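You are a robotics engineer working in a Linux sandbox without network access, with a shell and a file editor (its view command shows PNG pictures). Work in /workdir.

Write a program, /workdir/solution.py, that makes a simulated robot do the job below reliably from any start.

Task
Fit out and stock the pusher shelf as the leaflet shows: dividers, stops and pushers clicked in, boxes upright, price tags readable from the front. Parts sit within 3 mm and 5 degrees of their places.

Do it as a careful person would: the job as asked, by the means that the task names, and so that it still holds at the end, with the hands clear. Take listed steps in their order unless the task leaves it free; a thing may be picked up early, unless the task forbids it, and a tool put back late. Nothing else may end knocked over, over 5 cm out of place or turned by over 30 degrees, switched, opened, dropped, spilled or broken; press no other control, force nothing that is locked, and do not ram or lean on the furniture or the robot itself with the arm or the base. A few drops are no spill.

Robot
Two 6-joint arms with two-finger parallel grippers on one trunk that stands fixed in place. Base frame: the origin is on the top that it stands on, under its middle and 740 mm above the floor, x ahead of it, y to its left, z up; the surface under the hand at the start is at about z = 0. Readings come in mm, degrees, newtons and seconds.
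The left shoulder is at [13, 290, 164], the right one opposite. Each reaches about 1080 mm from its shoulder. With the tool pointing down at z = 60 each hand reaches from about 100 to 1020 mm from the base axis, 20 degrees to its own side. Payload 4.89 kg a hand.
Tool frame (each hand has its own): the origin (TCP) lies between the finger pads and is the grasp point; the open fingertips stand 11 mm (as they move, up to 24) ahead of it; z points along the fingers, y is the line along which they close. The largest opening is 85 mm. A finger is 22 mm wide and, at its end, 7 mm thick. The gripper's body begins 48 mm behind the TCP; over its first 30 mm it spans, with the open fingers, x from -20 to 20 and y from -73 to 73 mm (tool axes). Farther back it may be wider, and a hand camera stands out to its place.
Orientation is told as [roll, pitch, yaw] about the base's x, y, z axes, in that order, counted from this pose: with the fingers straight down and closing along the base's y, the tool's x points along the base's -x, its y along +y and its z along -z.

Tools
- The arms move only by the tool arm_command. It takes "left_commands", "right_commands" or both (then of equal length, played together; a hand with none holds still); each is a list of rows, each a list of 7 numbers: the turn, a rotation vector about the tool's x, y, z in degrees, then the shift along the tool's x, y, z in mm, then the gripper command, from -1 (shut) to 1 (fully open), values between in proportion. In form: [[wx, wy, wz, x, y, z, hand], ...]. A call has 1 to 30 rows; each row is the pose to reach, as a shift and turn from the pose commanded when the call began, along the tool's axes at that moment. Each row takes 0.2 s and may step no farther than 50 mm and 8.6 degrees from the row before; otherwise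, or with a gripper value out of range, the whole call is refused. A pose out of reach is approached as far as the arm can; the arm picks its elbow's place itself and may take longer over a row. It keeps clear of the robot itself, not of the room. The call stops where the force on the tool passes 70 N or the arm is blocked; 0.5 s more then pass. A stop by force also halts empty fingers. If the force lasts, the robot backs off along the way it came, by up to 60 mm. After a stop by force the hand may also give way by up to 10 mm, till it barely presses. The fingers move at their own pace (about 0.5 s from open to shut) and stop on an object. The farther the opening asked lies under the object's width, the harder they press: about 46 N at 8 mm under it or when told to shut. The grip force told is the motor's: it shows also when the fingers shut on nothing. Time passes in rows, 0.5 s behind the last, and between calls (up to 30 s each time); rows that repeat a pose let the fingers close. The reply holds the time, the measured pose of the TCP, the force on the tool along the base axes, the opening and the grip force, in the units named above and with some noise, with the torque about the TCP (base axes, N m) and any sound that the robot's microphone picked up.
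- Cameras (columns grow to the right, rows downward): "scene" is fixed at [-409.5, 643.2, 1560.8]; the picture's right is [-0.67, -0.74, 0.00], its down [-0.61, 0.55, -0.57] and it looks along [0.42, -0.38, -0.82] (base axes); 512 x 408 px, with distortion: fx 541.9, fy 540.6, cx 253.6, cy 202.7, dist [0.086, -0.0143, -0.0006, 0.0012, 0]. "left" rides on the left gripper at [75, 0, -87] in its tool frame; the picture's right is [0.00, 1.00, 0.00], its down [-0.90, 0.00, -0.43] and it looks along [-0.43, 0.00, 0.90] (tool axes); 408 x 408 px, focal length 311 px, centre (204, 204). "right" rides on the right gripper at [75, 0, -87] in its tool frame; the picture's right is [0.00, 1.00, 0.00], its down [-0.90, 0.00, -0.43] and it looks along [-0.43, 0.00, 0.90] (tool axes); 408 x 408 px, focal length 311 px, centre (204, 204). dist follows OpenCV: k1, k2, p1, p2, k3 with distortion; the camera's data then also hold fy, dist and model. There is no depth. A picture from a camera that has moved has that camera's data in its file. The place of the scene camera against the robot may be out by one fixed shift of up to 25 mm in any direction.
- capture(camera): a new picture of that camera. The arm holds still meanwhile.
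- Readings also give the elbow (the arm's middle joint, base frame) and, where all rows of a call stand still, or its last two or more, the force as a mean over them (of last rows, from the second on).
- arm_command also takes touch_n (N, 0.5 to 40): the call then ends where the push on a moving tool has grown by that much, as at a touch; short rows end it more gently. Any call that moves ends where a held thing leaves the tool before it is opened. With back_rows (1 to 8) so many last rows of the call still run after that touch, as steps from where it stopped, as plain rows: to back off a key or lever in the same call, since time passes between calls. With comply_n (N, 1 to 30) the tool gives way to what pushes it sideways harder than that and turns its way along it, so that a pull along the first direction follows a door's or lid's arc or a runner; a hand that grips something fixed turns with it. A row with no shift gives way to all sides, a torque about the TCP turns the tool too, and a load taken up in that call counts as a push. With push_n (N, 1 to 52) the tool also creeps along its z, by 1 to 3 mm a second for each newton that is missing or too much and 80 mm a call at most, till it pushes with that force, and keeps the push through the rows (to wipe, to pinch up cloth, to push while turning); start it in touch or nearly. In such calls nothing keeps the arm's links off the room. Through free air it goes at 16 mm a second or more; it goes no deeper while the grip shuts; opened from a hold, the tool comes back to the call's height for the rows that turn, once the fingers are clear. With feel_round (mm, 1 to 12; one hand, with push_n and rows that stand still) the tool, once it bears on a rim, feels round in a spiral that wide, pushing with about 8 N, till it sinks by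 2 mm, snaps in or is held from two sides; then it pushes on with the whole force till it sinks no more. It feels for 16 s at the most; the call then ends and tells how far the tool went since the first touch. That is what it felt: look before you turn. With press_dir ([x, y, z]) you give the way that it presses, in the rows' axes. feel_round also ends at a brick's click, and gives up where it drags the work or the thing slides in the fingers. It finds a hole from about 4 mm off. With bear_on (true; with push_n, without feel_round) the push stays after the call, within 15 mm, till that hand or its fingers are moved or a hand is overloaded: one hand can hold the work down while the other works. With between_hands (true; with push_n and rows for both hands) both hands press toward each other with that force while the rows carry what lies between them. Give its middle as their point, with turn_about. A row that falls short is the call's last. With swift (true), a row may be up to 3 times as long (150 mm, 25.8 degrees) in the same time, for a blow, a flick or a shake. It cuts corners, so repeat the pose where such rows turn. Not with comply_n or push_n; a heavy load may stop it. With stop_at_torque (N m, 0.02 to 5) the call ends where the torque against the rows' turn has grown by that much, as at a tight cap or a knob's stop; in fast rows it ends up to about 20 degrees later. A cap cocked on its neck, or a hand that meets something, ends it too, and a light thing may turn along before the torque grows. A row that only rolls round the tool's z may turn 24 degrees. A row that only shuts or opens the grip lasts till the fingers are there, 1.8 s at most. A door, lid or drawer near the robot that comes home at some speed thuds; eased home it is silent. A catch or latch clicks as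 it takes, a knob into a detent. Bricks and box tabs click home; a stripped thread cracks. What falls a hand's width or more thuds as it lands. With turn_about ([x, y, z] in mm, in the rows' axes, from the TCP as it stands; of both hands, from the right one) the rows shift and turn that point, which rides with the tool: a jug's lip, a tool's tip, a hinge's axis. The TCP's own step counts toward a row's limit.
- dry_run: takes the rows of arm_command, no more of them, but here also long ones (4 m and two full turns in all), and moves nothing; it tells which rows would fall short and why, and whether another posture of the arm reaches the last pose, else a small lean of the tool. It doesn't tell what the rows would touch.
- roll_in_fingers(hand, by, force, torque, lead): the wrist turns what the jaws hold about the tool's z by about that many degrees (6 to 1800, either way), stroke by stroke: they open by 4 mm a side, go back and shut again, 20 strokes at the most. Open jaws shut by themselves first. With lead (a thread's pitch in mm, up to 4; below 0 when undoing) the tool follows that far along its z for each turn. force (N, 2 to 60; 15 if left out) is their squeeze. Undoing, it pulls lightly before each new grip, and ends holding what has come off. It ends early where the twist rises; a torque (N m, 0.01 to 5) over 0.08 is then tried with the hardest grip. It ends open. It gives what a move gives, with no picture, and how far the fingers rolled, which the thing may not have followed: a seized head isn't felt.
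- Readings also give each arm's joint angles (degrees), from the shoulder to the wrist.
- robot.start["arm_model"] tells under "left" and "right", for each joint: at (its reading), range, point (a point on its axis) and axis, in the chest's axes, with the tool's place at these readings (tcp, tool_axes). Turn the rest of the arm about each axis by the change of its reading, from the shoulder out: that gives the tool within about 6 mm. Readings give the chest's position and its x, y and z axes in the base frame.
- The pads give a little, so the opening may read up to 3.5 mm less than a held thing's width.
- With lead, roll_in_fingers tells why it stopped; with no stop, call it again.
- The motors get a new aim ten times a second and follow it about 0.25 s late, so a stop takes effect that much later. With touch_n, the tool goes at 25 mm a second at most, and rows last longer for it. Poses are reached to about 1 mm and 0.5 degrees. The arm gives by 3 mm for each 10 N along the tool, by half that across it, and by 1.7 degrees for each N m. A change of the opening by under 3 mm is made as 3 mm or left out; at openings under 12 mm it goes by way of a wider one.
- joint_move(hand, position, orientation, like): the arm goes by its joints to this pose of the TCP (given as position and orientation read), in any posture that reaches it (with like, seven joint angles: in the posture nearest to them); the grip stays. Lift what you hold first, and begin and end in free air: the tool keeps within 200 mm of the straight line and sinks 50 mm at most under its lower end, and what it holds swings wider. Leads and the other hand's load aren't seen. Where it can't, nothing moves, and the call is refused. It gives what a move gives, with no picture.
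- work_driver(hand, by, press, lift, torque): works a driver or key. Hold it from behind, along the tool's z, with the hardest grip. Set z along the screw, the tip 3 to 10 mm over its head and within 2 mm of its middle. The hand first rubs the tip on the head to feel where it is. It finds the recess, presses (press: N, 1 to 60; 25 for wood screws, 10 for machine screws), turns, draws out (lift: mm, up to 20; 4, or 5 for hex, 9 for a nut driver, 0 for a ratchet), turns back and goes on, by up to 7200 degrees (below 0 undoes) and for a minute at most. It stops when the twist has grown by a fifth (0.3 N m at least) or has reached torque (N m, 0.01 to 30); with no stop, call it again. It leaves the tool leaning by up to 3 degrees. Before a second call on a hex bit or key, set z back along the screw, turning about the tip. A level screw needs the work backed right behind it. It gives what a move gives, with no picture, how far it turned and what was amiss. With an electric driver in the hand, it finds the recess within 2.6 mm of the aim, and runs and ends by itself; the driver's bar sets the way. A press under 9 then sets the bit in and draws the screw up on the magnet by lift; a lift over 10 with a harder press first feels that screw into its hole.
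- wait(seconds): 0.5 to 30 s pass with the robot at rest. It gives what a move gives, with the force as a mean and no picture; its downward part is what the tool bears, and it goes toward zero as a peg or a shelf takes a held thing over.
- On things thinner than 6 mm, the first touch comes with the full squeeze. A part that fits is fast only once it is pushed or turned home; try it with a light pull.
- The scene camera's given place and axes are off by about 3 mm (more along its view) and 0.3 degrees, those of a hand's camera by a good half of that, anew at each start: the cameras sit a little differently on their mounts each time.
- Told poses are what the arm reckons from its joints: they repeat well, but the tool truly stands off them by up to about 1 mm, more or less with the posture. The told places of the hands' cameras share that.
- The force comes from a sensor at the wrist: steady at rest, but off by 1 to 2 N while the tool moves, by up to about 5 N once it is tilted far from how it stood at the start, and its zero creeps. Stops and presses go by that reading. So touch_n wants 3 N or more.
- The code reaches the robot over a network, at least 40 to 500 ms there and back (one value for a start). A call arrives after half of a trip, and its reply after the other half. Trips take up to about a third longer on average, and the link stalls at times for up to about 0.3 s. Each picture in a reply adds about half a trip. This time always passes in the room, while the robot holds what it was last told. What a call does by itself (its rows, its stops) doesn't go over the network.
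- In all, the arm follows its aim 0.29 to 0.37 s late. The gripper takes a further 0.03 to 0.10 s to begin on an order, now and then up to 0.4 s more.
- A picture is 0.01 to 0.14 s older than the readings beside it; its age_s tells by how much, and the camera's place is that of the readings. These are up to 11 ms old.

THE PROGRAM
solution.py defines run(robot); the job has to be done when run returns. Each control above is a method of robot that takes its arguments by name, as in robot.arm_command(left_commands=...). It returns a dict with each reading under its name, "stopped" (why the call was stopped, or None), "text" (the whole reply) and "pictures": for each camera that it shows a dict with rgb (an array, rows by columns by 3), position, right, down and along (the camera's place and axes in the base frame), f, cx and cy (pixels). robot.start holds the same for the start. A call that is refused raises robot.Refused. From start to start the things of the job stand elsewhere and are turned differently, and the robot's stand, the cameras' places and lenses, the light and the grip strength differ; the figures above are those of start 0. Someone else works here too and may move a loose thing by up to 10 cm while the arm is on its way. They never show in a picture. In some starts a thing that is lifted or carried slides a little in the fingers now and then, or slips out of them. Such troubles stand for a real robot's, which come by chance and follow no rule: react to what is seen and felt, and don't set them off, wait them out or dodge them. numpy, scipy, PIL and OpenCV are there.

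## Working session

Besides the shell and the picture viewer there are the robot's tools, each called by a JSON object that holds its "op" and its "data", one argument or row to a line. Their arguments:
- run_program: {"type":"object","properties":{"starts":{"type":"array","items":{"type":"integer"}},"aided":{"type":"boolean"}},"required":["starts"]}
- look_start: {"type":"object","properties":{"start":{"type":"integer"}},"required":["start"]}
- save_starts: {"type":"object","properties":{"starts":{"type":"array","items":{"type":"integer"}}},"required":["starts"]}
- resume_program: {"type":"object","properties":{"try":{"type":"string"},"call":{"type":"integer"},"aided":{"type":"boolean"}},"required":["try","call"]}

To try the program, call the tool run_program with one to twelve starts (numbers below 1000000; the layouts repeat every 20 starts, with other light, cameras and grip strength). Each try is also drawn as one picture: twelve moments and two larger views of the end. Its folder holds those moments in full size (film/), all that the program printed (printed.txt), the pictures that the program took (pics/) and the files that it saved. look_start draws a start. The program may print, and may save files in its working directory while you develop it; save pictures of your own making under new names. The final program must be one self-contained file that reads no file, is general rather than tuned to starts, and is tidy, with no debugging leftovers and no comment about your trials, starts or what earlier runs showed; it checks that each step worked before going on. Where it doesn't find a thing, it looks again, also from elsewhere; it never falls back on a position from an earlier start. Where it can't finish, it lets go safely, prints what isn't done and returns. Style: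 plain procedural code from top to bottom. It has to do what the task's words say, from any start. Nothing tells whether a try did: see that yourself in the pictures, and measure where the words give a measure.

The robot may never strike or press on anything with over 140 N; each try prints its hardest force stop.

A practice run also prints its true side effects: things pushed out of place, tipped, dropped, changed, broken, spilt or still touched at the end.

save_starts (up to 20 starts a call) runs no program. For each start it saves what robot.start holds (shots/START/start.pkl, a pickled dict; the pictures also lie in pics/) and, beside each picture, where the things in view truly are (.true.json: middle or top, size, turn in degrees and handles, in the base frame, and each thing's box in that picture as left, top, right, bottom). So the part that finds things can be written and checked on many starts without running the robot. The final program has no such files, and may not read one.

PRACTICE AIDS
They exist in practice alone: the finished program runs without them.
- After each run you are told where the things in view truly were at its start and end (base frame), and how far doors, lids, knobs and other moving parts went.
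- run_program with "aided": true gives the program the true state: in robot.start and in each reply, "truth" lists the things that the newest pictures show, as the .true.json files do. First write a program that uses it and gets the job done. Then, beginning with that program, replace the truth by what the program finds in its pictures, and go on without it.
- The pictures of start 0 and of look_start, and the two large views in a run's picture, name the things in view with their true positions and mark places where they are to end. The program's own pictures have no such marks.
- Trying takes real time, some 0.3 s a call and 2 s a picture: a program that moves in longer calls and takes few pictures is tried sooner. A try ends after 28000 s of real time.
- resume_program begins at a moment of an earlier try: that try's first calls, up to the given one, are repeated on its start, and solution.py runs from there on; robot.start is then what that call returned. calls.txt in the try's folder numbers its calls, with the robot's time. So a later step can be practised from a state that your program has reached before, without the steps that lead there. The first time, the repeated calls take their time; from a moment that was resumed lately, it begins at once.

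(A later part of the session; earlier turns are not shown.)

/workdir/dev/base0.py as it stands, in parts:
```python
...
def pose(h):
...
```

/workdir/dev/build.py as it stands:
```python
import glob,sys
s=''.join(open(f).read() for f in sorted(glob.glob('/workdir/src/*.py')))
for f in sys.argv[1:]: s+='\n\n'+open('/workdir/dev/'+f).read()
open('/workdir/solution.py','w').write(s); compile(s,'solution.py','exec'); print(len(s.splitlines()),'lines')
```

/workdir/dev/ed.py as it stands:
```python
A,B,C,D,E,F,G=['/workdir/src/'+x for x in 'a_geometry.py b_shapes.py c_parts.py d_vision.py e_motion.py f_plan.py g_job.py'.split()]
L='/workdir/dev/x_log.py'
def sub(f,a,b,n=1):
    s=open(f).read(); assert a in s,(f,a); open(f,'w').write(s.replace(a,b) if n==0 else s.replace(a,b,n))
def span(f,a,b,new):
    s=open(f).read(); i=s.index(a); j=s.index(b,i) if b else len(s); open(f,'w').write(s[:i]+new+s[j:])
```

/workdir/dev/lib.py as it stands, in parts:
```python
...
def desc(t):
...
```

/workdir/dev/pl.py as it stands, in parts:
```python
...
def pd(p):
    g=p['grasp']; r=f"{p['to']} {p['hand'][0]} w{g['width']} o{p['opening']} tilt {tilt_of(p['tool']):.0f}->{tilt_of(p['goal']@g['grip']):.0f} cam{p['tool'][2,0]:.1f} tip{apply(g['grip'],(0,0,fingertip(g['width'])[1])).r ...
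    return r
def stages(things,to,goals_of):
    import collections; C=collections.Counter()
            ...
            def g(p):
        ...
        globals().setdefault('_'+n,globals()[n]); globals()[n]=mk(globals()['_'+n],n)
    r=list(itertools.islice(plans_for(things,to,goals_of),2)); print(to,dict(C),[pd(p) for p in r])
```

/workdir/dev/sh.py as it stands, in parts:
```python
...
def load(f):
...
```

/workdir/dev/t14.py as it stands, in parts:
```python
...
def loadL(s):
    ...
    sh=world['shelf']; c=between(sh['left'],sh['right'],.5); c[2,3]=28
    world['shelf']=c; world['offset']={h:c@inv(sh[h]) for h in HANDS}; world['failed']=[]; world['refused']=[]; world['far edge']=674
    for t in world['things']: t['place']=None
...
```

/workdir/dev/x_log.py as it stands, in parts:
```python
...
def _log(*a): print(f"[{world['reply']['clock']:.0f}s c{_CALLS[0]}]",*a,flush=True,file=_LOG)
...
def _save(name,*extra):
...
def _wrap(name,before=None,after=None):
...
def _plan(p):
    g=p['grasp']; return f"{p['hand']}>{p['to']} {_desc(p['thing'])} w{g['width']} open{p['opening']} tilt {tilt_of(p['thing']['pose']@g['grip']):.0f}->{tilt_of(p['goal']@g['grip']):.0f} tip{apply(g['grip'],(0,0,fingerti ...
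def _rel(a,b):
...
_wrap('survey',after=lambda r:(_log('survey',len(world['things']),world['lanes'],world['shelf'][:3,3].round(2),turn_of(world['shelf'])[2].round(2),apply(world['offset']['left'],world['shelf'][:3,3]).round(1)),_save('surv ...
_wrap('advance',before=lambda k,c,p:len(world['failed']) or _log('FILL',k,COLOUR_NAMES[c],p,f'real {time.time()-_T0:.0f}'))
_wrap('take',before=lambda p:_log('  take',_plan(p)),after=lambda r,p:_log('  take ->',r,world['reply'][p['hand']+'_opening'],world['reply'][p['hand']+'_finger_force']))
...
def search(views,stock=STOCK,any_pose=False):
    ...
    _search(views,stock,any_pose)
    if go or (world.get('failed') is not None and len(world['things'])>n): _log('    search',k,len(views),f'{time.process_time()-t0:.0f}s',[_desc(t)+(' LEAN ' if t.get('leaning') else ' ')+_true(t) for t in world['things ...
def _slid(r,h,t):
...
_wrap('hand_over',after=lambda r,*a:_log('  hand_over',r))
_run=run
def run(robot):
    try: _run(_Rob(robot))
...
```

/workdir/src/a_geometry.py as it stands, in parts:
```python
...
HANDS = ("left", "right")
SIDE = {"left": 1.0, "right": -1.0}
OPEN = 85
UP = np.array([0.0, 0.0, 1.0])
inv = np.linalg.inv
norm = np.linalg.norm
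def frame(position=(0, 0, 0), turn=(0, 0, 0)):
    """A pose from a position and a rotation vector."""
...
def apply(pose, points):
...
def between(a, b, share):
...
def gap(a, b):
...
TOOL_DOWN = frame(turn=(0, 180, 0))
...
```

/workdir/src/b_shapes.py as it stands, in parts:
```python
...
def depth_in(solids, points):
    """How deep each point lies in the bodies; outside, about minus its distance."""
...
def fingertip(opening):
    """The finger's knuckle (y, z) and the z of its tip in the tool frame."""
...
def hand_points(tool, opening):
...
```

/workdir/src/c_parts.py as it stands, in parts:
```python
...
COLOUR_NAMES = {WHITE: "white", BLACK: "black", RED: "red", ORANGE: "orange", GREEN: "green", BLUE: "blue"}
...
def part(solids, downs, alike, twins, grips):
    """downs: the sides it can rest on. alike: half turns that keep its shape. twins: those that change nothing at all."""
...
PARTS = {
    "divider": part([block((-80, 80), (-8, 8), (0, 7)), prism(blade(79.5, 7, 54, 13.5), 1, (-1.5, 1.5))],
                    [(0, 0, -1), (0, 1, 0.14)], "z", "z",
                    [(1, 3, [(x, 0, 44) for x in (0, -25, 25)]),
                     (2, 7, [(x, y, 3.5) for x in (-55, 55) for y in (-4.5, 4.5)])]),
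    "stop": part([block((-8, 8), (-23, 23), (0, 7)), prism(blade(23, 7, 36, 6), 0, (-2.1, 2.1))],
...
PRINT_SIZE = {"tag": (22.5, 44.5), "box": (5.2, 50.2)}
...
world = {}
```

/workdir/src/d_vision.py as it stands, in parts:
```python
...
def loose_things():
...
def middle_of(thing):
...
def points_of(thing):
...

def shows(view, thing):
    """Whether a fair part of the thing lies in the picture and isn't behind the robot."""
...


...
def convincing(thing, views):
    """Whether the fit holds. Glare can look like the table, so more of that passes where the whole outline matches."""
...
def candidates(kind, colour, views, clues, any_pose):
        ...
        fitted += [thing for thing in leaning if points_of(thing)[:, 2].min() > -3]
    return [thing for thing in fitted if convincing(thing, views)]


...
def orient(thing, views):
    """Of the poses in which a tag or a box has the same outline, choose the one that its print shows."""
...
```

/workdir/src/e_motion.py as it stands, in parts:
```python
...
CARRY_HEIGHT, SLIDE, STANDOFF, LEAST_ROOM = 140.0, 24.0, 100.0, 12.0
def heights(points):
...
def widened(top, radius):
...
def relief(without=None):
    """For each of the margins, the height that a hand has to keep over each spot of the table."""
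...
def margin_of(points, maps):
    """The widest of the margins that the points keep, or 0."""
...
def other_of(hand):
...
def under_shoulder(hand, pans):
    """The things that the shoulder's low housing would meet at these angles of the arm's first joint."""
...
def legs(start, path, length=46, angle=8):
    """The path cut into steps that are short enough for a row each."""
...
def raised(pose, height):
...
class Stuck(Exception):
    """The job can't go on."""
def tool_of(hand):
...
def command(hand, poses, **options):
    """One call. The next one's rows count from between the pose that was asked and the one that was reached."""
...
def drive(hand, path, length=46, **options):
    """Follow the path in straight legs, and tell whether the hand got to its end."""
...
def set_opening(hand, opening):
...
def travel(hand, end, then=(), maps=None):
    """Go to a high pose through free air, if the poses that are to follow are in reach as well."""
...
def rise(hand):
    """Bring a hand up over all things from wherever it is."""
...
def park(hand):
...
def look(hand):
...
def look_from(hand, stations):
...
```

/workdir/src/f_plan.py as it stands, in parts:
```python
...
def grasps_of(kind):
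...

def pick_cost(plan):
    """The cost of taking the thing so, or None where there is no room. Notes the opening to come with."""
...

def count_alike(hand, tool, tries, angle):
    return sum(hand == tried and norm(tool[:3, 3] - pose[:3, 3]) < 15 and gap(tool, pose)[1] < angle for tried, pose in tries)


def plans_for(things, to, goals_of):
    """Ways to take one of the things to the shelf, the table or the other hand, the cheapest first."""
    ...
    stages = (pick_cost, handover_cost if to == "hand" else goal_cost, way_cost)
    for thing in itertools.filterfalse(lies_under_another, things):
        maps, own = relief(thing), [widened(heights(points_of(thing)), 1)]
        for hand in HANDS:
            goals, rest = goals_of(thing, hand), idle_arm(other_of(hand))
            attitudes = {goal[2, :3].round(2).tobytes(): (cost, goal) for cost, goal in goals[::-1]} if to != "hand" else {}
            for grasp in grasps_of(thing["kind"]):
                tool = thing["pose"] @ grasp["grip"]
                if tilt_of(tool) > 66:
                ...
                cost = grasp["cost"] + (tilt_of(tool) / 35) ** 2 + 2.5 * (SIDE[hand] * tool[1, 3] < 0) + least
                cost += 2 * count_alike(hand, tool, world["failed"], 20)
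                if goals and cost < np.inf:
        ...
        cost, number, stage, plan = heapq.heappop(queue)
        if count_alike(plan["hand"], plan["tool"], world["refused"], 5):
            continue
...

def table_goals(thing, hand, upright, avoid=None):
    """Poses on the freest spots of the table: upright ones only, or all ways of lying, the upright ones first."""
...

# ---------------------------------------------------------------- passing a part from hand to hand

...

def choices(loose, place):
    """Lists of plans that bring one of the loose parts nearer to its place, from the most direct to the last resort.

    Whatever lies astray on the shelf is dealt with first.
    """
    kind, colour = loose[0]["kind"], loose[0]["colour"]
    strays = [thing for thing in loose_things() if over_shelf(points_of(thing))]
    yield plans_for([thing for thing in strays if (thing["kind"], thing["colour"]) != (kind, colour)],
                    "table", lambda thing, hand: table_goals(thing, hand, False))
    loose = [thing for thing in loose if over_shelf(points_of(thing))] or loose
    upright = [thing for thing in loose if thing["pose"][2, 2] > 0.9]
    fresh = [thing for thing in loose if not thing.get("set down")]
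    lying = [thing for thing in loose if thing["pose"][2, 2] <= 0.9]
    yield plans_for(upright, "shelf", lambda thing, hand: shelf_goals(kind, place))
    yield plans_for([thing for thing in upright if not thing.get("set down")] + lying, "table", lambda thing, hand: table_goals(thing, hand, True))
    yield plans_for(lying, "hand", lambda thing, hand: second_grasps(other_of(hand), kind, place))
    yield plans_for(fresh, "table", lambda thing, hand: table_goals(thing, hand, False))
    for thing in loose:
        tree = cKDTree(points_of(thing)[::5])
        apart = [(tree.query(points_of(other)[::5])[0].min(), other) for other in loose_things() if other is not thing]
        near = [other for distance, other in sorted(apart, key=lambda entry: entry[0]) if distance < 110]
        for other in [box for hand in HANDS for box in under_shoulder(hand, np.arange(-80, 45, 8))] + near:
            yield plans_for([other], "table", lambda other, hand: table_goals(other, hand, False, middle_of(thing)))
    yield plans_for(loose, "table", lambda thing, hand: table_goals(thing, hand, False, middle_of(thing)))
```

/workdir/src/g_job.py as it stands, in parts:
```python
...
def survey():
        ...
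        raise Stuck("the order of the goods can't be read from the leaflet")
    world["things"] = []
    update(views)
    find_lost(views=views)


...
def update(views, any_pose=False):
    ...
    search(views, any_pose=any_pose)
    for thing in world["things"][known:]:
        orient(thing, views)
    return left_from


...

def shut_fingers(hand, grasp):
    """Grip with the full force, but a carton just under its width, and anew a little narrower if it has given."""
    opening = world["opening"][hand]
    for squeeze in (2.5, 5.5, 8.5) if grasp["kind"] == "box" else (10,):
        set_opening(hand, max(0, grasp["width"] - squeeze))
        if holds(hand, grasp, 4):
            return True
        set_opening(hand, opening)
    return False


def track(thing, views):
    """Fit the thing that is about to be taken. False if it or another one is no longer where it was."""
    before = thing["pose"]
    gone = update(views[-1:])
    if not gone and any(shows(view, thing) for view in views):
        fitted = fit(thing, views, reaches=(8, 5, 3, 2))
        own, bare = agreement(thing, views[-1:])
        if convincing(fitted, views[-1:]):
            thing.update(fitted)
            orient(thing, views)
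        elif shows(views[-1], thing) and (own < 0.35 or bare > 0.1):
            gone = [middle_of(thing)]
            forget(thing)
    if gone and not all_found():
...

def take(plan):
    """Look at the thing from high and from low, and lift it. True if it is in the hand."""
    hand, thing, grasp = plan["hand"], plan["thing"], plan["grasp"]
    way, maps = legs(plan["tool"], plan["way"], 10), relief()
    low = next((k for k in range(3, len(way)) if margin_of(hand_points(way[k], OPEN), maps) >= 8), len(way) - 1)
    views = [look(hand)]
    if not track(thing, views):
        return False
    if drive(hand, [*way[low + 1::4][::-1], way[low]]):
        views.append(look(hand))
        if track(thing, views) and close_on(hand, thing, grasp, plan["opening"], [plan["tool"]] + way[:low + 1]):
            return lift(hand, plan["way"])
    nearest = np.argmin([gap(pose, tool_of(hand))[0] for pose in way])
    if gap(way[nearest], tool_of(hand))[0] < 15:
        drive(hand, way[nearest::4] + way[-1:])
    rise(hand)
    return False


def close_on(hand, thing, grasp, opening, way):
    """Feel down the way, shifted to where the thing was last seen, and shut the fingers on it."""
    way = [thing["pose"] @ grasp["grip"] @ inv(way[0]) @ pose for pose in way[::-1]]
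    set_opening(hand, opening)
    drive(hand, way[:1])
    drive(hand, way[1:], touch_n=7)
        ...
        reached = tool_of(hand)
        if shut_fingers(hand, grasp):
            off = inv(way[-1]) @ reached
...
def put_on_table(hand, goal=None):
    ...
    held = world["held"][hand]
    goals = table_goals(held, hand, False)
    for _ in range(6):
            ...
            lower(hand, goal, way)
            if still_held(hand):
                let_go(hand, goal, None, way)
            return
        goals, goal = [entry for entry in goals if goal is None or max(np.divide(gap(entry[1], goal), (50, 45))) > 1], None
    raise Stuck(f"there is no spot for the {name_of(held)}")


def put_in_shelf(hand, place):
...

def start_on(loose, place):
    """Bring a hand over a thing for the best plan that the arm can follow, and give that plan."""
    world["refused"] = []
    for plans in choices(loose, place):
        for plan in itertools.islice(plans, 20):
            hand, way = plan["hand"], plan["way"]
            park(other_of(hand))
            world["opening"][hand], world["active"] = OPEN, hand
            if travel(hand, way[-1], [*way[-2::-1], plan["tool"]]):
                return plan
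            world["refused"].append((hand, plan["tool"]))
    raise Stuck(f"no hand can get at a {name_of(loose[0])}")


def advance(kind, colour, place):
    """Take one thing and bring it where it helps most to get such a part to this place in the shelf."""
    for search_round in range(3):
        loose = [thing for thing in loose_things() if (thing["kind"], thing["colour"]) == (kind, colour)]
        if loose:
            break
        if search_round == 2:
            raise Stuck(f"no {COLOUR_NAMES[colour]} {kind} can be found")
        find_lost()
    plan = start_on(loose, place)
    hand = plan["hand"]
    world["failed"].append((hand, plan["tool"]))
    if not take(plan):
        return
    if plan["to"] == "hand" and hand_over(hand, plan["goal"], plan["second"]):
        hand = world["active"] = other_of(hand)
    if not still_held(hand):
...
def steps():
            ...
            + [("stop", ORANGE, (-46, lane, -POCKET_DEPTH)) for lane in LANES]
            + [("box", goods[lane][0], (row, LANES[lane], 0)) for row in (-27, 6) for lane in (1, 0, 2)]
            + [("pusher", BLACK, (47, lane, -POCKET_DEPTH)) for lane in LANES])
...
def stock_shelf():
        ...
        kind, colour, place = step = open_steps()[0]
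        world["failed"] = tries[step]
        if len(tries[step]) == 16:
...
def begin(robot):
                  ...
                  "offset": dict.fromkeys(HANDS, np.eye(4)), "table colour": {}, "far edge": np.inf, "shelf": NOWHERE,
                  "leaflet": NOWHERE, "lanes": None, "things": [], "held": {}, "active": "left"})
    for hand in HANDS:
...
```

```bash
cd /workdir && export OMP_NUM_THREADS=1 OPENBLAS_NUM_THREADS=1 && cp -r src data/src_023 && cat > /tmp/e.py <<'EOF'
exec(open('/workdir/dev/ed.py').read())
# vision: overlap
sub(D,'''def shows(view, thing):''','''def overlap(first, second):
    """Whether two things can't both be where they are thought to be."""
    return any(depth_in(PARTS[a["kind"]]["solids"], apply(inv(a["pose"]), points_of(b)[::5])).max() > 4
               for a, b in ((first, second), (second, first)))


def shows(view, thing):''')
sub(D,'''    return [thing for thing in fitted if convincing(thing, views)]
''','''    clicked = [thing for thing in world["things"] if thing["place"] and thing["kind"] not in PRINT_SIZE]
    return [thing for thing in fitted if convincing(thing, views) and not any(overlap(thing, other) for other in clicked)]
''')
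# planning
sub(F,'''def pick_cost(plan):''','''def rough_grasps(thing):
    """Ways to shut the fingers on a thing however it lies, though it may turn between them."""
    grasps = []
    for yaw, tilt in itertools.product(range(0, 360, 15), (0, 30, -30, 55, -55)):
        turn = frame(turn=(0, 0, yaw)) @ frame(turn=(0, tilt, 0)) @ TOOL_DOWN
        x, y, z = apply(inv(turn), points_of(thing)[::3]).T
        for aside, depth in itertools.product(np.ptp(x) * np.array([0, -0.3, 0.3]), (7, 14, 25, 40)):
            off = abs(x - x.mean() - aside)
            tip = z[off < 11].min() + depth
            spanned, beyond = y[(off < 11) & (z < tip)], y[(off < 17) & (z < tip + 6)]
            width = np.ptp(spanned)
            if 2 < width < 70:
                tool = turn @ frame((x.mean() + aside, spanned.min() + width / 2, tip - fingertip(width)[1]))
                cost = (np.ptp(beyond) - width) / 4 + abs(aside) / 20 + 10 / depth
                grasps.append({"kind": thing["kind"], "grip": inv(thing["pose"]) @ tool, "width": width, "cost": cost, "rough": True})
    return grasps


def pick_cost(plan):''')
sub(F,'''def count_alike(hand, tool, tries, angle):
    return sum(hand == tried and norm(tool[:3, 3] - pose[:3, 3]) < 15 and gap(tool, pose)[1] < angle for tried, pose in tries)


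def plans_for(things, to, goals_of):''','''def count_alike(hand, tool, tries):
    """How many of the (hand, pose, angle) tries were made from this place, turned from it by less than their angle."""
    return sum(hand == tried and norm(tool[:3, 3] - pose[:3, 3]) < 15 and gap(tool, pose)[1] < angle for tried, pose, angle in tries)


def plans_for(things, to, goals_of, rough=False):''')
sub(F,'''    for thing in itertools.filterfalse(lies_under_another, things):
        maps, own = relief(thing), [widened(heights(points_of(thing)), 1)]
''','''    for thing in things if rough else itertools.filterfalse(lies_under_another, things):
        maps, own = relief(thing), [widened(heights(points_of(thing)), 1)]
        grasps = rough_grasps(thing) if rough else grasps_of(thing["kind"])
''')
sub(F,'''            for grasp in grasps_of(thing["kind"]):
                tool''','''            for grasp in grasps:
                tool''')
sub(F,'count_alike(hand, tool, world["failed"], 20)','count_alike(hand, tool, world["tried"])')
sub(F,'count_alike(plan["hand"], plan["tool"], world["refused"], 5)','count_alike(plan["hand"], plan["tool"], world["refused"] + world["failed"])')
span(F,'def table_goals(','# ---------------------------------------------------------------- passing','''def table_goals(thing, hand, attitude="any", avoid=None):
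    """Poses on the freest spots of the table: "upright" ones, those "as it lies", or "any" way of lying with the upright ones first."""
    shape, maps, goals = PARTS[thing["kind"]], relief(thing), []
    rests = {(rest @ turn)[2, :3].round(2).tobytes(): rest @ turn for rest in shape["rests"] for turn in shape["alike"]}.values()
    if attitude == "as it lies":
        rests = [raised(thing["pose"], -points_of(thing)[:, 2].min())]
    for (cost, spot), rest, yaw in itertools.product(free_spots(maps, (330, SIDE[hand] * 300), avoid), rests, range(0, 360, 30)):
        if rest[2, 2] > 0.9 or attitude != "upright":
            goal = frame((*spot, 0), (0, 0, yaw)) @ frame(-apply(rest, shape["middle"]) * (1, 1, 0)) @ rest
            if margin_of(apply(goal, shape["points"][::5]) + 1.6 * UP, maps) >= 14:
                goals.append((cost + 6 * (1 - rest[2, 2]) + abs(np.sin(np.radians(yaw / 2))) * (thing["kind"] == "pusher"), goal))
    return sorted(goals, key=lambda goal: goal[0])


''')
s=open(F).read(); i=s.index('def choices(')
open(F,'w').write(s[:i]+'''def choices(loose, place):
    """Lists of plans that bring one of the loose parts nearer to its place, from the most direct to the last resort.

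    Whatever lies astray on the shelf is dealt with first.
    """
    kind, colour = loose[0]["kind"], loose[0]["colour"]
    strays = [thing for thing in loose_things() if over_shelf(points_of(thing)) and (thing["kind"], thing["colour"]) != (kind, colour)]
    as_it_lies = functools.partial(table_goals, attitude="as it lies")
    yield plans_for(strays, "table", table_goals)
    yield plans_for(strays, "table", as_it_lies, rough=True)
    loose = [thing for thing in loose if over_shelf(points_of(thing))] or loose
    upright = [thing for thing in loose if thing["pose"][2, 2] > 0.9]
    fresh = [thing for thing in loose if not thing.get("set down")]
    lying = [thing for thing in loose if thing["pose"][2, 2] <= 0.9]
    yield plans_for(upright, "shelf", lambda thing, hand: shelf_goals(kind, place))
    yield plans_for([thing for thing in upright if not thing.get("set down")] + lying, "table", functools.partial(table_goals, attitude="upright"))
    yield plans_for(lying, "hand", lambda thing, hand: second_grasps(other_of(hand), kind, place))
    yield plans_for(fresh, "table", table_goals)
    for thing in loose:
        tree = cKDTree(points_of(thing)[::5])
        apart = [(tree.query(points_of(other)[::5])[0].min(), other) for other in loose_things() if other is not thing]
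        near = [other for distance, other in sorted(apart, key=lambda entry: entry[0]) if distance < 110]
        for other in [box for hand in HANDS for box in under_shoulder(hand, np.arange(-80, 45, 8))] + near:
            yield plans_for([other], "table", functools.partial(table_goals, avoid=middle_of(thing)))
    yield plans_for(loose, "table", lambda thing, hand: table_goals(thing, hand, avoid=middle_of(thing)))
    yield plans_for(loose, "table", as_it_lies, rough=True)
''')
# job
sub(G,'''    for thing in world["things"][known:]:
        orient(thing, views)
    return left_from
''','''    older, new = [thing for thing in world["things"][:known] if not thing["place"]], world["things"][known:]
    for thing in new:
        orient(thing, views)
    for thing in [thing for thing in older if any(overlap(thing, other) for other in new)]:
        left_from.append(middle_of(thing))
        forget(thing)
    return left_from
''')
span(G,'def shut_fingers(','def track(','''def shut_fingers(hand, grasp):
    """Grip with the full force, but a carton just under its width, and anew a little narrower if it has given."""
    opening = world["opening"][hand]
    for squeeze in (2.5, 5.5, 8.5) if grasp["kind"] == "box" else (10,):
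        set_opening(hand, max(0, grasp["width"] - squeeze))
        if holds(hand, grasp, 4):
            return True
        set_opening(hand, opening)
    return False


def shut_roughly(hand, grasp):
    """Shut the fingers till they bear, on a carton step by step, and note the width that they find."""
    opening = world["opening"][hand]
    for asked in np.arange(grasp["width"] - 2, 22, -3.5) if grasp["kind"] == "box" else (0,):
        set_opening(hand, asked)
        grasp["width"] = world["reply"][hand + "_opening"]
        if holds(hand, grasp, 4):
            return True
    set_opening(hand, opening)
    return False


''')
span(G,'def take(','def close_on(','''def take(plan):
    """Look at the thing from high and from low, and lift it. True if it is in the hand.

    A grasp that fails though the thing was seen in its place isn't tried again.
    """
    hand, thing, grasp = plan["hand"], plan["thing"], plan["grasp"]
    way, maps = legs(plan["tool"], plan["way"], 10), relief()
    low = next((k for k in range(3, len(way)) if margin_of(hand_points(way[k], OPEN), maps) >= 8), len(way) - 1)
    views = [look(hand)]
    if not track(thing, views):
        return False
    came_down = drive(hand, [*way[low + 1::4][::-1], way[low]])
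    if not came_down or track(thing, views + [look(hand)]):
        if came_down and close_on(hand, thing, grasp, plan["opening"], [plan["tool"]] + way[:low + 1]):
            return lift(hand, plan["way"])
        world["failed"].append((hand, plan["tool"], 12))
    nearest = np.argmin([gap(pose, tool_of(hand))[0] for pose in way])
    if gap(way[nearest], tool_of(hand))[0] < 15:
        drive(hand, way[nearest::4] + way[-1:])
    rise(hand)
    return False


''')
sub(G,'        if shut_fingers(hand, grasp):','        if (shut_roughly if "rough" in grasp else shut_fingers)(hand, grasp):')
sub(G,'goals = table_goals(held, hand, False)','goals = table_goals(held, hand)')
sub(G,'''            if still_held(hand):
                let_go(hand, goal, None, way)
            return
''','''            if still_held(hand):
                thing = let_go(hand, goal, None, way)
                if "rough" in held:
                    forget(thing)
                    find_lost(goal[:3, 3])
            return
''')
span(G,'def start_on(','    hand = plan["hand"]\n    world["failed"]','''def start_on(loose, place):
    """Bring a hand over a thing for the best plan that the arm can follow. Gives that plan, or None."""
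    world["refused"] = []
    for plans in choices(loose, place):
        for plan in itertools.islice(plans, 20):
            hand, way = plan["hand"], plan["way"]
            park(other_of(hand))
            world["opening"][hand], world["active"] = OPEN, hand
            if travel(hand, way[-1], [*way[-2::-1], plan["tool"]]):
                return plan
            world["refused"].append((hand, plan["tool"], 5))
    return None


def next_plan(kind, colour, place):
    """Start on a plan for such a part. If it is missing or out of reach, all loose things are looked for anew."""
    for anew in (False, True, True):
        if anew:
            world["things"], world["failed"] = [thing for thing in world["things"] if thing["place"]], []
            find_lost()
        loose = [thing for thing in loose_things() if (thing["kind"], thing["colour"]) == (kind, colour)]
        if loose and (plan := start_on(loose, place)):
            return plan
    raise Stuck(f"no {COLOUR_NAMES[colour]} {kind} " + ("can be got at" if loose else "can be found"))


def advance(kind, colour, place):
    """Take one thing and bring it where it helps most to get such a part to this place in the shelf."""
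    plan = next_plan(kind, colour, place)
''')
sub(G,'world["failed"].append((hand, plan["tool"]))\n    if not take','world["tried"].append((hand, plan["tool"], 20))\n    if not take')
sub(G,'world["failed"] = tries[step]','world["tried"] = tries[step]')
sub(G,'"held": {}, "active": "left"})','"held": {}, "failed": [], "active": "left"})')
sub(G,'for lane in (1, 0, 2)]','for lane in (0, 2, 1)]')
sub(L,"len(world['failed']) or _log('FILL'","len(world['tried']) or _log('FILL'")
sub(L,"world.get('failed') is not None","world.get('tried') is not None")
sub(L,"_run=run\n","_wrap('start_on',after=lambda r,l,p:r or _log('  NO PLAN',_save('noplan',l,p)))\n_run=run\n")
sub(L,"way{len(p['way'])} cost","way{len(p['way'])}{' ROUGH' if 'rough' in g else ''} cost")
sub(L,"""w{g['width']} open{p['opening']}""","""w{g['width']:.0f} open{p['opening']:.0f}""")
EOF
python3 /tmp/e.py; python3 dev/build.py x_log.py; sed -i "s/world\['failed'\]=\[\]/world['failed']=[]; world['tried']=[]/" dev/t14.py
sed -i "s/def stages(things,to,goals_of):/def stages(things,to,goals_of,rough=False):/; s/plans_for(things,to,goals_of),2/plans_for(things,to,goals_of,rough),2/; s/w{g\['width'\]} o{p\['opening'\]}/w{g['width']:.0f} o{p['opening']:.0f}/" dev/pl.py
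cat > /tmp/t.py <<'EOF'
exec(open('/workdir/dev/pl.py').read())
lies=functools.partial(table_goals,attitude='as it lies')
load('runs/021_start16/001_survey.pkl')
T=[t for t in world['things'] if t['kind']=='stop' and middle_of(t)[0]<160][0]
world['failed']=[]; world['refused']=[]; world['tried']=[]; t0=time.time()
for p in itertools.islice(plans_for([T],'table',lies,True),5):
    print(pd(p),p['tool'][:3,2].round(2),round(time.time()-t0)); world['refused'].append((p['hand'],p['tool'],5))
_,V,_=load('runs/023_start8/018_search.pkl'); search(V,any_pose=True); T=world['things'][-1]; orient(T,V);world['failed']=[]; world['refused']=[]; world['tried']=[]
for p in itertools.islice(plans_for([T],'table',lies,True),4):
    print(pd(p),p['tool'][:3,1].round(2),round(time.time()-t0)); world['refused'].append((p['hand'],p['tool'],5))
_,V,_=load('runs/023_start2/008_search.pkl'); print(update(V,True)); print(update(V,True),[desc(t) for t in loose_things() if t['kind']=='box'])
EOF
python3 /tmp/t.py & python3 dev/t14.py 3 8 | cut -c1-150; wait
```

```text
1937 lines
table l w46 o58 tilt 30->30 cam-0.5 tip[ 3 -1 19] way[[0, 0, 25], [32, 105, 155]] room38 c6.4 [-0.13 -0.48 -0.87] 5
table l w43 o55 tilt 30->30 cam-0.5 tip[-1  0 12] way[[0, 0, 25], [57, 94, 155]] room47 c6.5 [-0.25 -0.43 -0.87] 5
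table l w11 o23 tilt 30->30 cam-0.5 tip[-1 -8 26] way[[0, 0, 25], [105, 33, 155]] room41 c6.7 [-0.48 -0.13 -0.87] 6
table l w7 o19 tilt 30->30 cam0.5 tip[  2 -22  18] way[[0, 0, 25], [48, 15, 155]] room47 c6.9 [-0.48 -0.13 -0.87] 6
table l w7 o19 tilt 30->30 cam-0.5 tip[  2 -22  18] way[[0, 0, 60], [48, 15, 155]] room52 c6.9 [-0.48 -0.13 -0.87] 6
table r w69 o81 tilt 0->0 cam-0.0 tip[-7  7 45] way[[0, 0, 157]] room137 c9.1 [ 0.5   0.87 -0.  ] 9
table r w61 o73 tilt 0->0 cam-0.0 tip[-7  7 18] way[[0, 0, 157]] room130 c10.0 [0.71 0.71 0.  ] 9
table r w61 o73 tilt 0->0 cam-0.0 tip[-7  7 18] way[[0, 0, 157]] room130 c10.0 [-0.71 -0.71 -0.  ] 9
table r w67 o79 tilt 0->0 cam-0.0 tip[-8  7 14] way[[0, 0, 157]] room128 c10.2 [ 0.87  0.5  -0.  ] 9
[array([340., 310.,  45.])]
[] ['green box (401.9,-150.3,45.0) yaw -51.9 tilt 0 n491 s0.86', 'red box (298.0,120.0,73.0) yaw 180.0 tilt 0 nNone s0.00', 'red box (341.8,264.2,15.0) yaw 9.8 tilt 90 n561 s0.97', 'blue box (332.9,330.6,45.0) yaw -138.9 tilt 0 n412 s0.89']
layout 3
   orange stop (540.7,272.5,5.6) yaw 110.5 tilt 101       hand l w46 o58 tilt 4->52 tip[ 4  0 11] way1 c2.7 | w4.2 tip[ 0  0 10] at [297. 212. 169.] 1
   time 32
layout 8
   white divider (140.8,145.8,5.2) yaw 121.4 tilt 98      hand l w7 o19 tilt 8->45 tip[-55  -4   4] way1 c4.7 | w3 tip[ 0  0 24] at [290. 169. 161.] 1
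   red tag (160.4,-349.3,8.0) yaw -23.1 tilt 0            shelf l w30 o42 tilt 8->7 tip[ 0  0 10] way2 c7.8 1
   green tag (186.9,-429.9,8.0) yaw 15.9 tilt 0           shelf l w52 o64 tilt 8->7 tip[ 0  0 10] way2 c6.7 0
   orange stop (158.5,276.4,5.6) yaw 142.4 tilt 101       hand r w46 o58 tilt 4->49 tip[ 2  0 15] way1 c5.6 | w4.2 tip[ 0  0 20] at [290. 136. 168.] 6
   time 16
```

```bash
cd /workdir && export OMP_NUM_THREADS=1 OPENBLAS_NUM_THREADS=1 && cat > /tmp/e.py <<'EOF'
exec(open('/workdir/dev/ed.py').read())
sub(G,'''    world["things"] = []
    update(views)
    find_lost(views=views)
''','''    take_stock(views)


def take_stock(views):
    """Find all loose things anew."""
    world["things"], world["failed"] = [thing for thing in world["things"] if thing["place"]], []
    update(views)
    find_lost(views=views)
''')
sub(G,'''            world["things"], world["failed"] = [thing for thing in world["things"] if thing["place"]], []
            find_lost()
''','''            take_stock([view for hand in HANDS for view in look_from(hand, table_stations(hand))])
''')
sub(G,'"held": {}, "failed": [], "active": "left"})','"held": {}, "active": "left"})')
EOF
python3 /tmp/e.py; cat > dev/x_drop.py <<'EOF'
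_rng=np.random.default_rng(int(time.time()*1000)%100000); _travel=travel; _fresh=[False]
_wrap('lift',after=lambda r,h,w:_fresh.__setitem__(0,r))
def travel(hand,end,then=(),maps=None):
    if hand in world['held'] and _fresh[0]:
        _fresh[0]=False; x=_rng.random(); held=world['held'][hand]
        if x<0.16:
            start=world['aim'][hand]; share=_rng.choice([0,_rng.random()*.5,_rng.random()*.9]); mid=between(start,end,share)
            if share==0 or _travel(hand,mid):
                _log('  DROP',name_of(held),mid[:3,3].round(),round(share,2))
                world['opening'][hand]=held['width']+12; command(hand,[world['aim'][hand]@frame(turn=_rng.normal(0,1,3))]*3)
                return False
        elif x<0.30:
            d=_rng.uniform(5,18); _log('  SLIDE',name_of(held),round(d))
            t=tool_of(hand); held['grip']=inv(raised(t@inv(held['grip']),d))@t
    return _travel(hand,end,then,maps)
EOF
python3 dev/build.py x_log.py x_drop.py
```

```text
1958 lines
```

{"op": "run_program", "data": {
  "starts": [16,4,6,10,12,14],
  "aided": true
}}

```text
start 16: the program ran to its end; ended at 2652 s after 1466 calls; force stops 0; side effects: none; picture: runs/024_start16/film.png
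truly, at the start (base frame, mm): mini zip bag box middle [311.0, -246.0, 45.0], turned 175.0 degrees; mini zip bag box middle [455.0, -157.0, 45.0], turned -121.0 degrees; red price tag middle [121.0, -201.0, 8.0], turned 11.0 degrees; ice cube bag box middle [309.0, -324.0, 45.0], turned -113.0 degrees; ice cube bag box middle [457.0, -333.0, 45.0], turned -92.0 degrees; blue price tag middle [207.0, -154.0, 8.0], turned -111.0 degrees; bag clip box middle [308.0, -181.0, 45.0], turned -97.0 degrees; bag clip box middle [389.0, -123.0, 45.0], turned -105.0 degrees; green price tag middle [231.0, -293.0, 8.0], turned -77.0 degrees; shelf divider middle [204.0, 225.0, 27.0], turned -25.0 degrees; shelf divider middle [271.0, 288.0, 27.0], turned 0.0 degrees; shelf divider middle [330.0, 304.0, 27.0], turned 5.0 degrees; shelf divider middle [383.0, 280.0, 27.0], turned 9.0 degrees; front stop middle [139.0, 510.0, 18.0], turned -5.0 degrees; lane pusher middle [209.0, 379.0, 18.0], turned -7.0 degrees; front stop middle [234.0, 465.0, 6.0], turned 123.0 degrees
truly, at the end (base frame, mm): mini zip bag box middle [330.0, 123.0, 73.0], turned 90.0 degrees; mini zip bag box middle [297.0, 124.0, 73.0], turned -90.0 degrees; red price tag middle [232.0, 124.0, 30.0], turned -90.0 degrees; ice cube bag box middle [329.0, 51.0, 73.0], turned -90.0 degrees; ice cube bag box middle [296.0, 51.0, 73.0], turned -90.0 degrees; blue price tag middle [232.0, 52.0, 30.0], turned -90.0 degrees; bag clip box middle [329.0, -22.0, 73.0], turned -89.0 degrees; bag clip box middle [296.0, -19.0, 73.0], turned -90.0 degrees; green price tag middle [232.0, -21.0, 30.0], turned -90.0 degrees; shelf divider middle [349.0, 16.0, 49.0], turned -90.0 degrees; shelf divider middle [349.0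, -56.0, 49.0], turned -90.0 degrees; shelf divider middle [349.0, 88.0, 49.0], turned -90.0 degrees; shelf divider middle [349.0, 160.0, 49.0], turned -90.0 degrees; front stop middle [277.0, -20.0, 40.0], turned 90.0 degrees; lane pusher middle [370.0, -20.0, 55.0], turned -90.0 degrees; front stop middle [277.0, 52.0, 40.0], turned 90.0 degrees
The white divider slipped out of the left hand.
The white divider slipped out of the left hand.
The black pusher slipped out of the left hand.
The black pusher slipped out of the left hand.
The black pusher slipped out of the left hand.
The black pusher slipped out of the left hand.

start 4: the program ran to its end; ended at 1794 s after 999 calls; force stops 0; side effects: push pusher1 on the floor; picture: runs/024_start4/film.png
truly, at the start (base frame, mm): mini zip bag box middle [275.0, -228.0, 45.0], turned -98.0 degrees; mini zip bag box middle [445.0, -181.0, 45.0], turned -91.0 degrees; red price tag middle [240.0, -363.0, 8.0], turned 55.0 degrees; ice cube bag box middle [345.0, -245.0, 45.0], turned -93.0 degrees; ice cube bag box middle [310.0, -376.0, 45.0], turned -104.0 degrees; blue price tag middle [164.0, -19.0, 8.0], turned -84.0 degrees; bag clip box middle [285.0, -149.0, 45.0], turned -90.0 degrees; bag clip box middle [388.0, -155.0, 45.0], turned -85.0 degrees; shelf divider middle [264.0, 300.0, 27.0], turned -5.0 degrees; shelf divider middle [337.0, 307.0, 27.0], turned -6.0 degrees; shelf divider middle [432.0, 316.0, 27.0], turned 14.0 degrees; front stop middle [166.0, 478.0, 18.0], turned -9.0 degrees; lane pusher middle [195.0, 421.0, 33.0], turned -81.0 degrees; front stop middle [251.0, 509.0, 18.0], turned 32.0 degrees; lane pusher middle [291.0, 449.0, 33.0], turned -95.0 degrees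; front stop middle [347.0, 545.0, 18.0], turned 11.0 degrees
truly, at the end (base frame, mm): mini zip bag box middle [296.0, 125.0, 73.0], turned -90.0 degrees; mini zip bag box middle [329.0, 124.0, 73.0], turned -90.0 degrees; red price tag middle [232.0, 124.0, 30.0], turned -89.0 degrees; ice cube bag box middle [296.0, 52.0, 73.0], turned -90.0 degrees; ice cube bag box middle [329.0, 53.0, 73.0], turned -90.0 degrees; blue price tag middle [232.0, 51.0, 30.0], turned -90.0 degrees; bag clip box middle [295.0, -20.0, 73.0], turned -90.0 degrees; bag clip box middle [329.0, -19.0, 73.0], turned 90.0 degrees; green price tag middle [232.0, -20.0, 30.0], turned -90.0 degrees; shelf divider middle [349.0, 88.0, 49.0], turned 90.0 degrees; shelf divider middle [349.0, 160.0, 49.0], turned -90.0 degrees; shelf divider middle [349.0, -56.0, 49.0], turned -90.0 degrees; shelf divider middle [349.0, 16.0, 49.0], turned 90.0 degrees; front stop middle [277.0, 52.0, 40.0], turned -90.0 degrees; front stop middle [277.0, 124.0, 40.0], turned 90.0 degrees; lane pusher middle [-236.0, 554.0, -722.0], turned -112.0 degrees
The blue tag slipped out of the left hand.
The green tag slipped out of the right hand.
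A green tag doesn't sit right and is put in again.
The orange stop slipped out of the left hand.
The orange stop slipped out of the left hand.
The red box slipped out of the right hand.
The black pusher slipped out of the left hand.
Stopped: there is no spot for the black pusher
Not done: the black pusher +47 mm back and -72 mm left of the shelf's middle.

start 6: the program ran to its end; ended at 446 s after 231 calls; force stops 0; side effects: none; picture: runs/024_start6/film.png
truly, at the start (base frame, mm): mini zip bag box middle [157.0, -153.0, 45.0], turned 142.0 degrees; mini zip bag box middle [423.0, -266.0, 45.0], turned -87.0 degrees; red price tag middle [158.0, -343.0, 8.0], turned -171.0 degrees; ice cube bag box middle [306.0, -352.0, 45.0], turned -100.0 degrees; ice cube bag box middle [311.0, -234.0, 45.0], turned -77.0 degrees; blue price tag middle [142.0, -25.0, 8.0], turned -59.0 degrees; bag clip box middle [296.0, -135.0, 45.0], turned -87.0 degrees; bag clip box middle [410.0, -137.0, 45.0], turned -87.0 degrees; green price tag middle [157.0, -251.0, 8.0], turned -74.0 degrees; shelf divider middle [110.0, 207.0, 27.0], turned -37.0 degrees; shelf divider middle [268.0, 318.0, 27.0], turned 12.0 degrees; shelf divider middle [332.0, 302.0, 27.0], turned 2.0 degrees; shelf divider middle [426.0, 297.0, 27.0], turned 29.0 degrees; front stop middle [328.0, 544.0, 18.0], turned -12.0 degrees; lane pusher middle [177.0, 392.0, 33.0], turned -135.0 degrees; front stop middle [207.0, 515.0, 18.0], turned 3.0 degrees
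truly, at the end (base frame, mm): mini zip bag box middle [157.0, -153.0, 45.0], turned 142.0 degrees; mini zip bag box middle [423.0, -266.0, 45.0], turned -87.0 degrees; red price tag middle [158.0, -343.0, 8.0], turned -171.0 degrees; ice cube bag box middle [306.0, -352.0, 45.0], turned -100.0 degrees; ice cube bag box middle [311.0, -234.0, 45.0], turned -77.0 degrees; blue price tag middle [142.0, -25.0, 8.0], turned -59.0 degrees; bag clip box middle [296.0, -135.0, 45.0], turned -87.0 degrees; bag clip box middle [410.0, -137.0, 45.0], turned -87.0 degrees; green price tag middle [157.0, -251.0, 8.0], turned -74.0 degrees; shelf divider middle [349.0, 88.0, 49.0], turned -90.0 degrees; shelf divider middle [412.0, 291.0, 5.0], turned 89.0 degrees; shelf divider middle [349.0, -56.0, 49.0], turned 90.0 degrees; shelf divider middle [349.0, 16.0, 49.0], turned 90.0 degrees; front stop middle [328.0, 544.0, 18.0], turned -12.0 degrees; lane pusher middle [177.0, 392.0, 33.0], turned -135.0 degrees; front stop middle [207.0, 515.0, 18.0], turned 3.0 degrees
The white divider slipped out of the left hand.
The white divider slipped out of the left hand.
Stopped: there is no spot for the white divider
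Not done: the white divider +26 mm back and +108 mm left of the shelf's middle.
Not done: the red tag -91 mm back and +72 mm left of the shelf's middle.
Not done: the blue tag -91 mm back and +0 mm left of the shelf's middle.
Not done: the green tag -91 mm back and -72 mm left of the shelf's middle.
Not done: the orange stop -46 mm back and +72 mm left of the shelf's middle.
Not done: the orange stop -46 mm back and +0 mm left of the shelf's middle.
Not done: the orange stop -46 mm back and -72 mm left of the shelf's middle.
Not done: the red box -27 mm back and +72 mm left of the shelf's middle.
Not done: the green box -27 mm back and -72 mm left of the shelf's middle.
Not done: the blue box -27 mm back and +0 mm left of the shelf's middle.
Not done: the red box +6 mm back and +72 mm left of the shelf's middle.
Not done: the green box +6 mm back and -72 mm left of the shelf's middle.
Not done: the blue box +6 mm back and +0 mm left of the shelf's middle.
Not done: the black pusher +47 mm back and +72 mm left of the shelf's middle.
Not done: the black pusher +47 mm back and +0 mm left of the shelf's middle.
Not done: the black pusher +47 mm back and -72 mm left of the shelf's middle.

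start 10: the program ran to its end; ended at 1276 s after 732 calls; force stops 0; side effects: none; picture: runs/024_start10/film.png
truly, at the start (base frame, mm): mini zip bag box middle [304.0, -326.0, 45.0], turned -94.0 degrees; mini zip bag box middle [490.0, -287.0, 45.0], turned -116.0 degrees; red price tag middle [182.0, -462.0, 8.0], turned -94.0 degrees; ice cube bag box middle [418.0, -342.0, 45.0], turned -95.0 degrees; ice cube bag box middle [414.0, -418.0, 45.0], turned -68.0 degrees; blue price tag middle [154.0, -226.0, 8.0], turned -76.0 degrees; bag clip box middle [276.0, -239.0, 45.0], turned -93.0 degrees; bag clip box middle [374.0, -259.0, 45.0], turned 31.0 degrees; green price tag middle [282.0, -397.0, 8.0], turned -26.0 degrees; shelf divider middle [143.0, 90.0, 27.0], turned 1.0 degrees; shelf divider middle [217.0, 209.0, 27.0], turned -18.0 degrees; shelf divider middle [302.0, 205.0, 27.0], turned -4.0 degrees; shelf divider middle [417.0, 178.0, 27.0], turned -15.0 degrees; front stop middle [321.0, 462.0, 6.0], turned 155.0 degrees; front stop middle [361.0, 333.0, 18.0], turned -9.0 degrees; lane pusher middle [280.0, 342.0, 33.0], turned -80.0 degrees
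truly, at the end (base frame, mm): mini zip bag box middle [296.0, 25.0, 73.0], turned -90.0 degrees; mini zip bag box middle [330.0, 24.0, 73.0], turned -90.0 degrees; red price tag middle [232.0, 24.0, 30.0], turned -89.0 degrees; ice cube bag box middle [296.0, -46.0, 73.0], turned -90.0 degrees; ice cube bag box middle [330.0, -47.0, 73.0], turned -90.0 degrees; blue price tag middle [231.0, -48.0, 30.0], turned -90.0 degrees; bag clip box middle [296.0, -119.0, 73.0], turned -90.0 degrees; bag clip box middle [330.0, -119.0, 73.0], turned 90.0 degrees; green price tag middle [232.0, -120.0, 30.0], turned -90.0 degrees; shelf divider middle [349.0, 60.0, 49.0], turned 90.0 degrees; shelf divider middle [349.0, -156.0, 49.0], turned -90.0 degrees; shelf divider middle [349.0, -84.0, 49.0], turned -90.0 degrees; shelf divider middle [349.0, -12.0, 49.0], turned -90.0 degrees; front stop middle [277.0, -120.0, 40.0], turned -90.0 degrees; lane pusher middle [370.0, -48.0, 55.0], turned -90.0 degrees; front stop middle [277.0, 24.0, 40.0], turned -90.0 degrees
The red box slipped out of the right hand.
The black pusher slipped out of the left hand.

start 12: the program ran to its end; ended at 1403 s after 893 calls; force stops 0; side effects: none; picture: runs/024_start12/film.png
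truly, at the start (base frame, mm): mini zip bag box middle [306.0, -346.0, 45.0], turned -74.0 degrees; mini zip bag box middle [386.0, -354.0, 45.0], turned -126.0 degrees; ice cube bag box middle [284.0, -458.0, 45.0], turned -106.0 degrees; ice cube bag box middle [492.0, -421.0, 45.0], turned -102.0 degrees; blue price tag middle [126.0, -144.0, 8.0], turned -82.0 degrees; bag clip box middle [294.0, -246.0, 45.0], turned -27.0 degrees; bag clip box middle [417.0, -237.0, 45.0], turned -161.0 degrees; shelf divider middle [165.0, 142.0, 27.0], turned 11.0 degrees; shelf divider middle [257.0, 212.0, 27.0], turned 17.0 degrees; shelf divider middle [322.0, 216.0, 27.0], turned -6.0 degrees; shelf divider middle [417.0, 197.0, 27.0], turned -9.0 degrees; front stop middle [212.0, 422.0, 18.0], turned 28.0 degrees; lane pusher middle [133.0, 271.0, 33.0], turned -114.0 degrees; front stop middle [300.0, 431.0, 18.0], turned 23.0 degrees; lane pusher middle [242.0, 345.0, 33.0], turned -105.0 degrees; front stop middle [482.0, 321.0, 18.0], turned 31.0 degrees
truly, at the end (base frame, mm): mini zip bag box middle [296.0, 24.0, 73.0], turned -90.0 degrees; mini zip bag box middle [330.0, 25.0, 73.0], turned -90.0 degrees; red price tag middle [232.0, 23.0, 30.0], turned -90.0 degrees; ice cube bag box middle [329.0, -47.0, 73.0], turned 90.0 degrees; ice cube bag box middle [296.0, -48.0, 73.0], turned -90.0 degrees; blue price tag middle [232.0, -48.0, 30.0], turned -90.0 degrees; bag clip box middle [328.0, -119.0, 73.0], turned 90.0 degrees; bag clip box middle [296.0, -120.0, 73.0], turned -90.0 degrees; green price tag middle [232.0, -120.0, 30.0], turned -90.0 degrees; shelf divider middle [349.0, 60.0, 49.0], turned 90.0 degrees; shelf divider middle [349.0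, -156.0, 49.0], turned 90.0 degrees; shelf divider middle [349.0, -84.0, 49.0], turned -90.0 degrees; shelf divider middle [349.0, -12.0, 49.0], turned -90.0 degrees; front stop middle [277.0, -120.0, 40.0], turned 90.0 degrees; lane pusher middle [370.0, -120.0, 55.0], turned -90.0 degrees; front stop middle [277.0, -48.0, 40.0], turned 90.0 degrees
The white divider slipped out of the left hand.
The red box slipped out of the right hand.
The red box slipped out of the right hand.
The green box slipped out of the right hand.
The black pusher slipped out of the right hand.

start 14: the program ran to its end; ended at 1196 s after 730 calls; force stops 0; side effects: none; picture: runs/024_start14/film.png
truly, at the start (base frame, mm): mini zip bag box middle [307.0, -357.0, 45.0], turned 168.0 degrees; mini zip bag box middle [428.0, -351.0, 45.0], turned -115.0 degrees; red price tag middle [212.0, -433.0, 8.0], turned -122.0 degrees; ice cube bag box middle [323.0, -438.0, 45.0], turned -101.0 degrees; ice cube bag box middle [432.0, -429.0, 45.0], turned -127.0 degrees; bag clip box middle [299.0, -263.0, 45.0], turned -98.0 degrees; bag clip box middle [377.0, -273.0, 45.0], turned -90.0 degrees; green price tag middle [186.0, -279.0, 8.0], turned 7.0 degrees; shelf divider middle [128.0, 112.0, 27.0], turned 30.0 degrees; shelf divider middle [237.0, 187.0, 27.0], turned 27.0 degrees; shelf divider middle [395.0, 195.0, 27.0], turned -13.0 degrees; front stop middle [162.0, 351.0, 18.0], turned -10.0 degrees; lane pusher middle [118.0, 235.0, 33.0], turned -52.0 degrees; front stop middle [190.0, 298.0, 18.0], turned -10.0 degrees; lane pusher middle [286.0, 349.0, 33.0], turned -88.0 degrees; leaflet middle [563.0, -54.0, 133.0], turned -86.0 degrees
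truly, at the end (base frame, mm): mini zip bag box middle [330.0, 24.0, 73.0], turned 90.0 degrees; mini zip bag box middle [297.0, 24.0, 73.0], turned -90.0 degrees; red price tag middle [233.0, 24.0, 30.0], turned -90.0 degrees; ice cube bag box middle [297.0, -48.0, 73.0], turned -90.0 degrees; ice cube bag box middle [330.0, -48.0, 73.0], turned 90.0 degrees; blue price tag middle [233.0, -48.0, 30.0], turned -90.0 degrees; bag clip box middle [330.0, -121.0, 73.0], turned -90.0 degrees; bag clip box middle [298.0, -120.0, 73.0], turned -90.0 degrees; green price tag middle [232.0, -120.0, 30.0], turned -89.0 degrees; shelf divider middle [349.0, 60.0, 49.0], turned 90.0 degrees; shelf divider middle [349.0, -156.0, 49.0], turned 90.0 degrees; shelf divider middle [349.0, -84.0, 49.0], turned -90.0 degrees; shelf divider middle [349.0, -12.0, 49.0], turned -90.0 degrees; front stop middle [277.0, -120.0, 40.0], turned -90.0 degrees; lane pusher middle [370.0, -48.0, 55.0], turned -90.0 degrees; front stop middle [277.0, -48.0, 40.0], turned -90.0 degrees
The red tag slipped out of the left hand.
The green box slipped out of the right hand.
The blue box slipped out of the right hand.
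```

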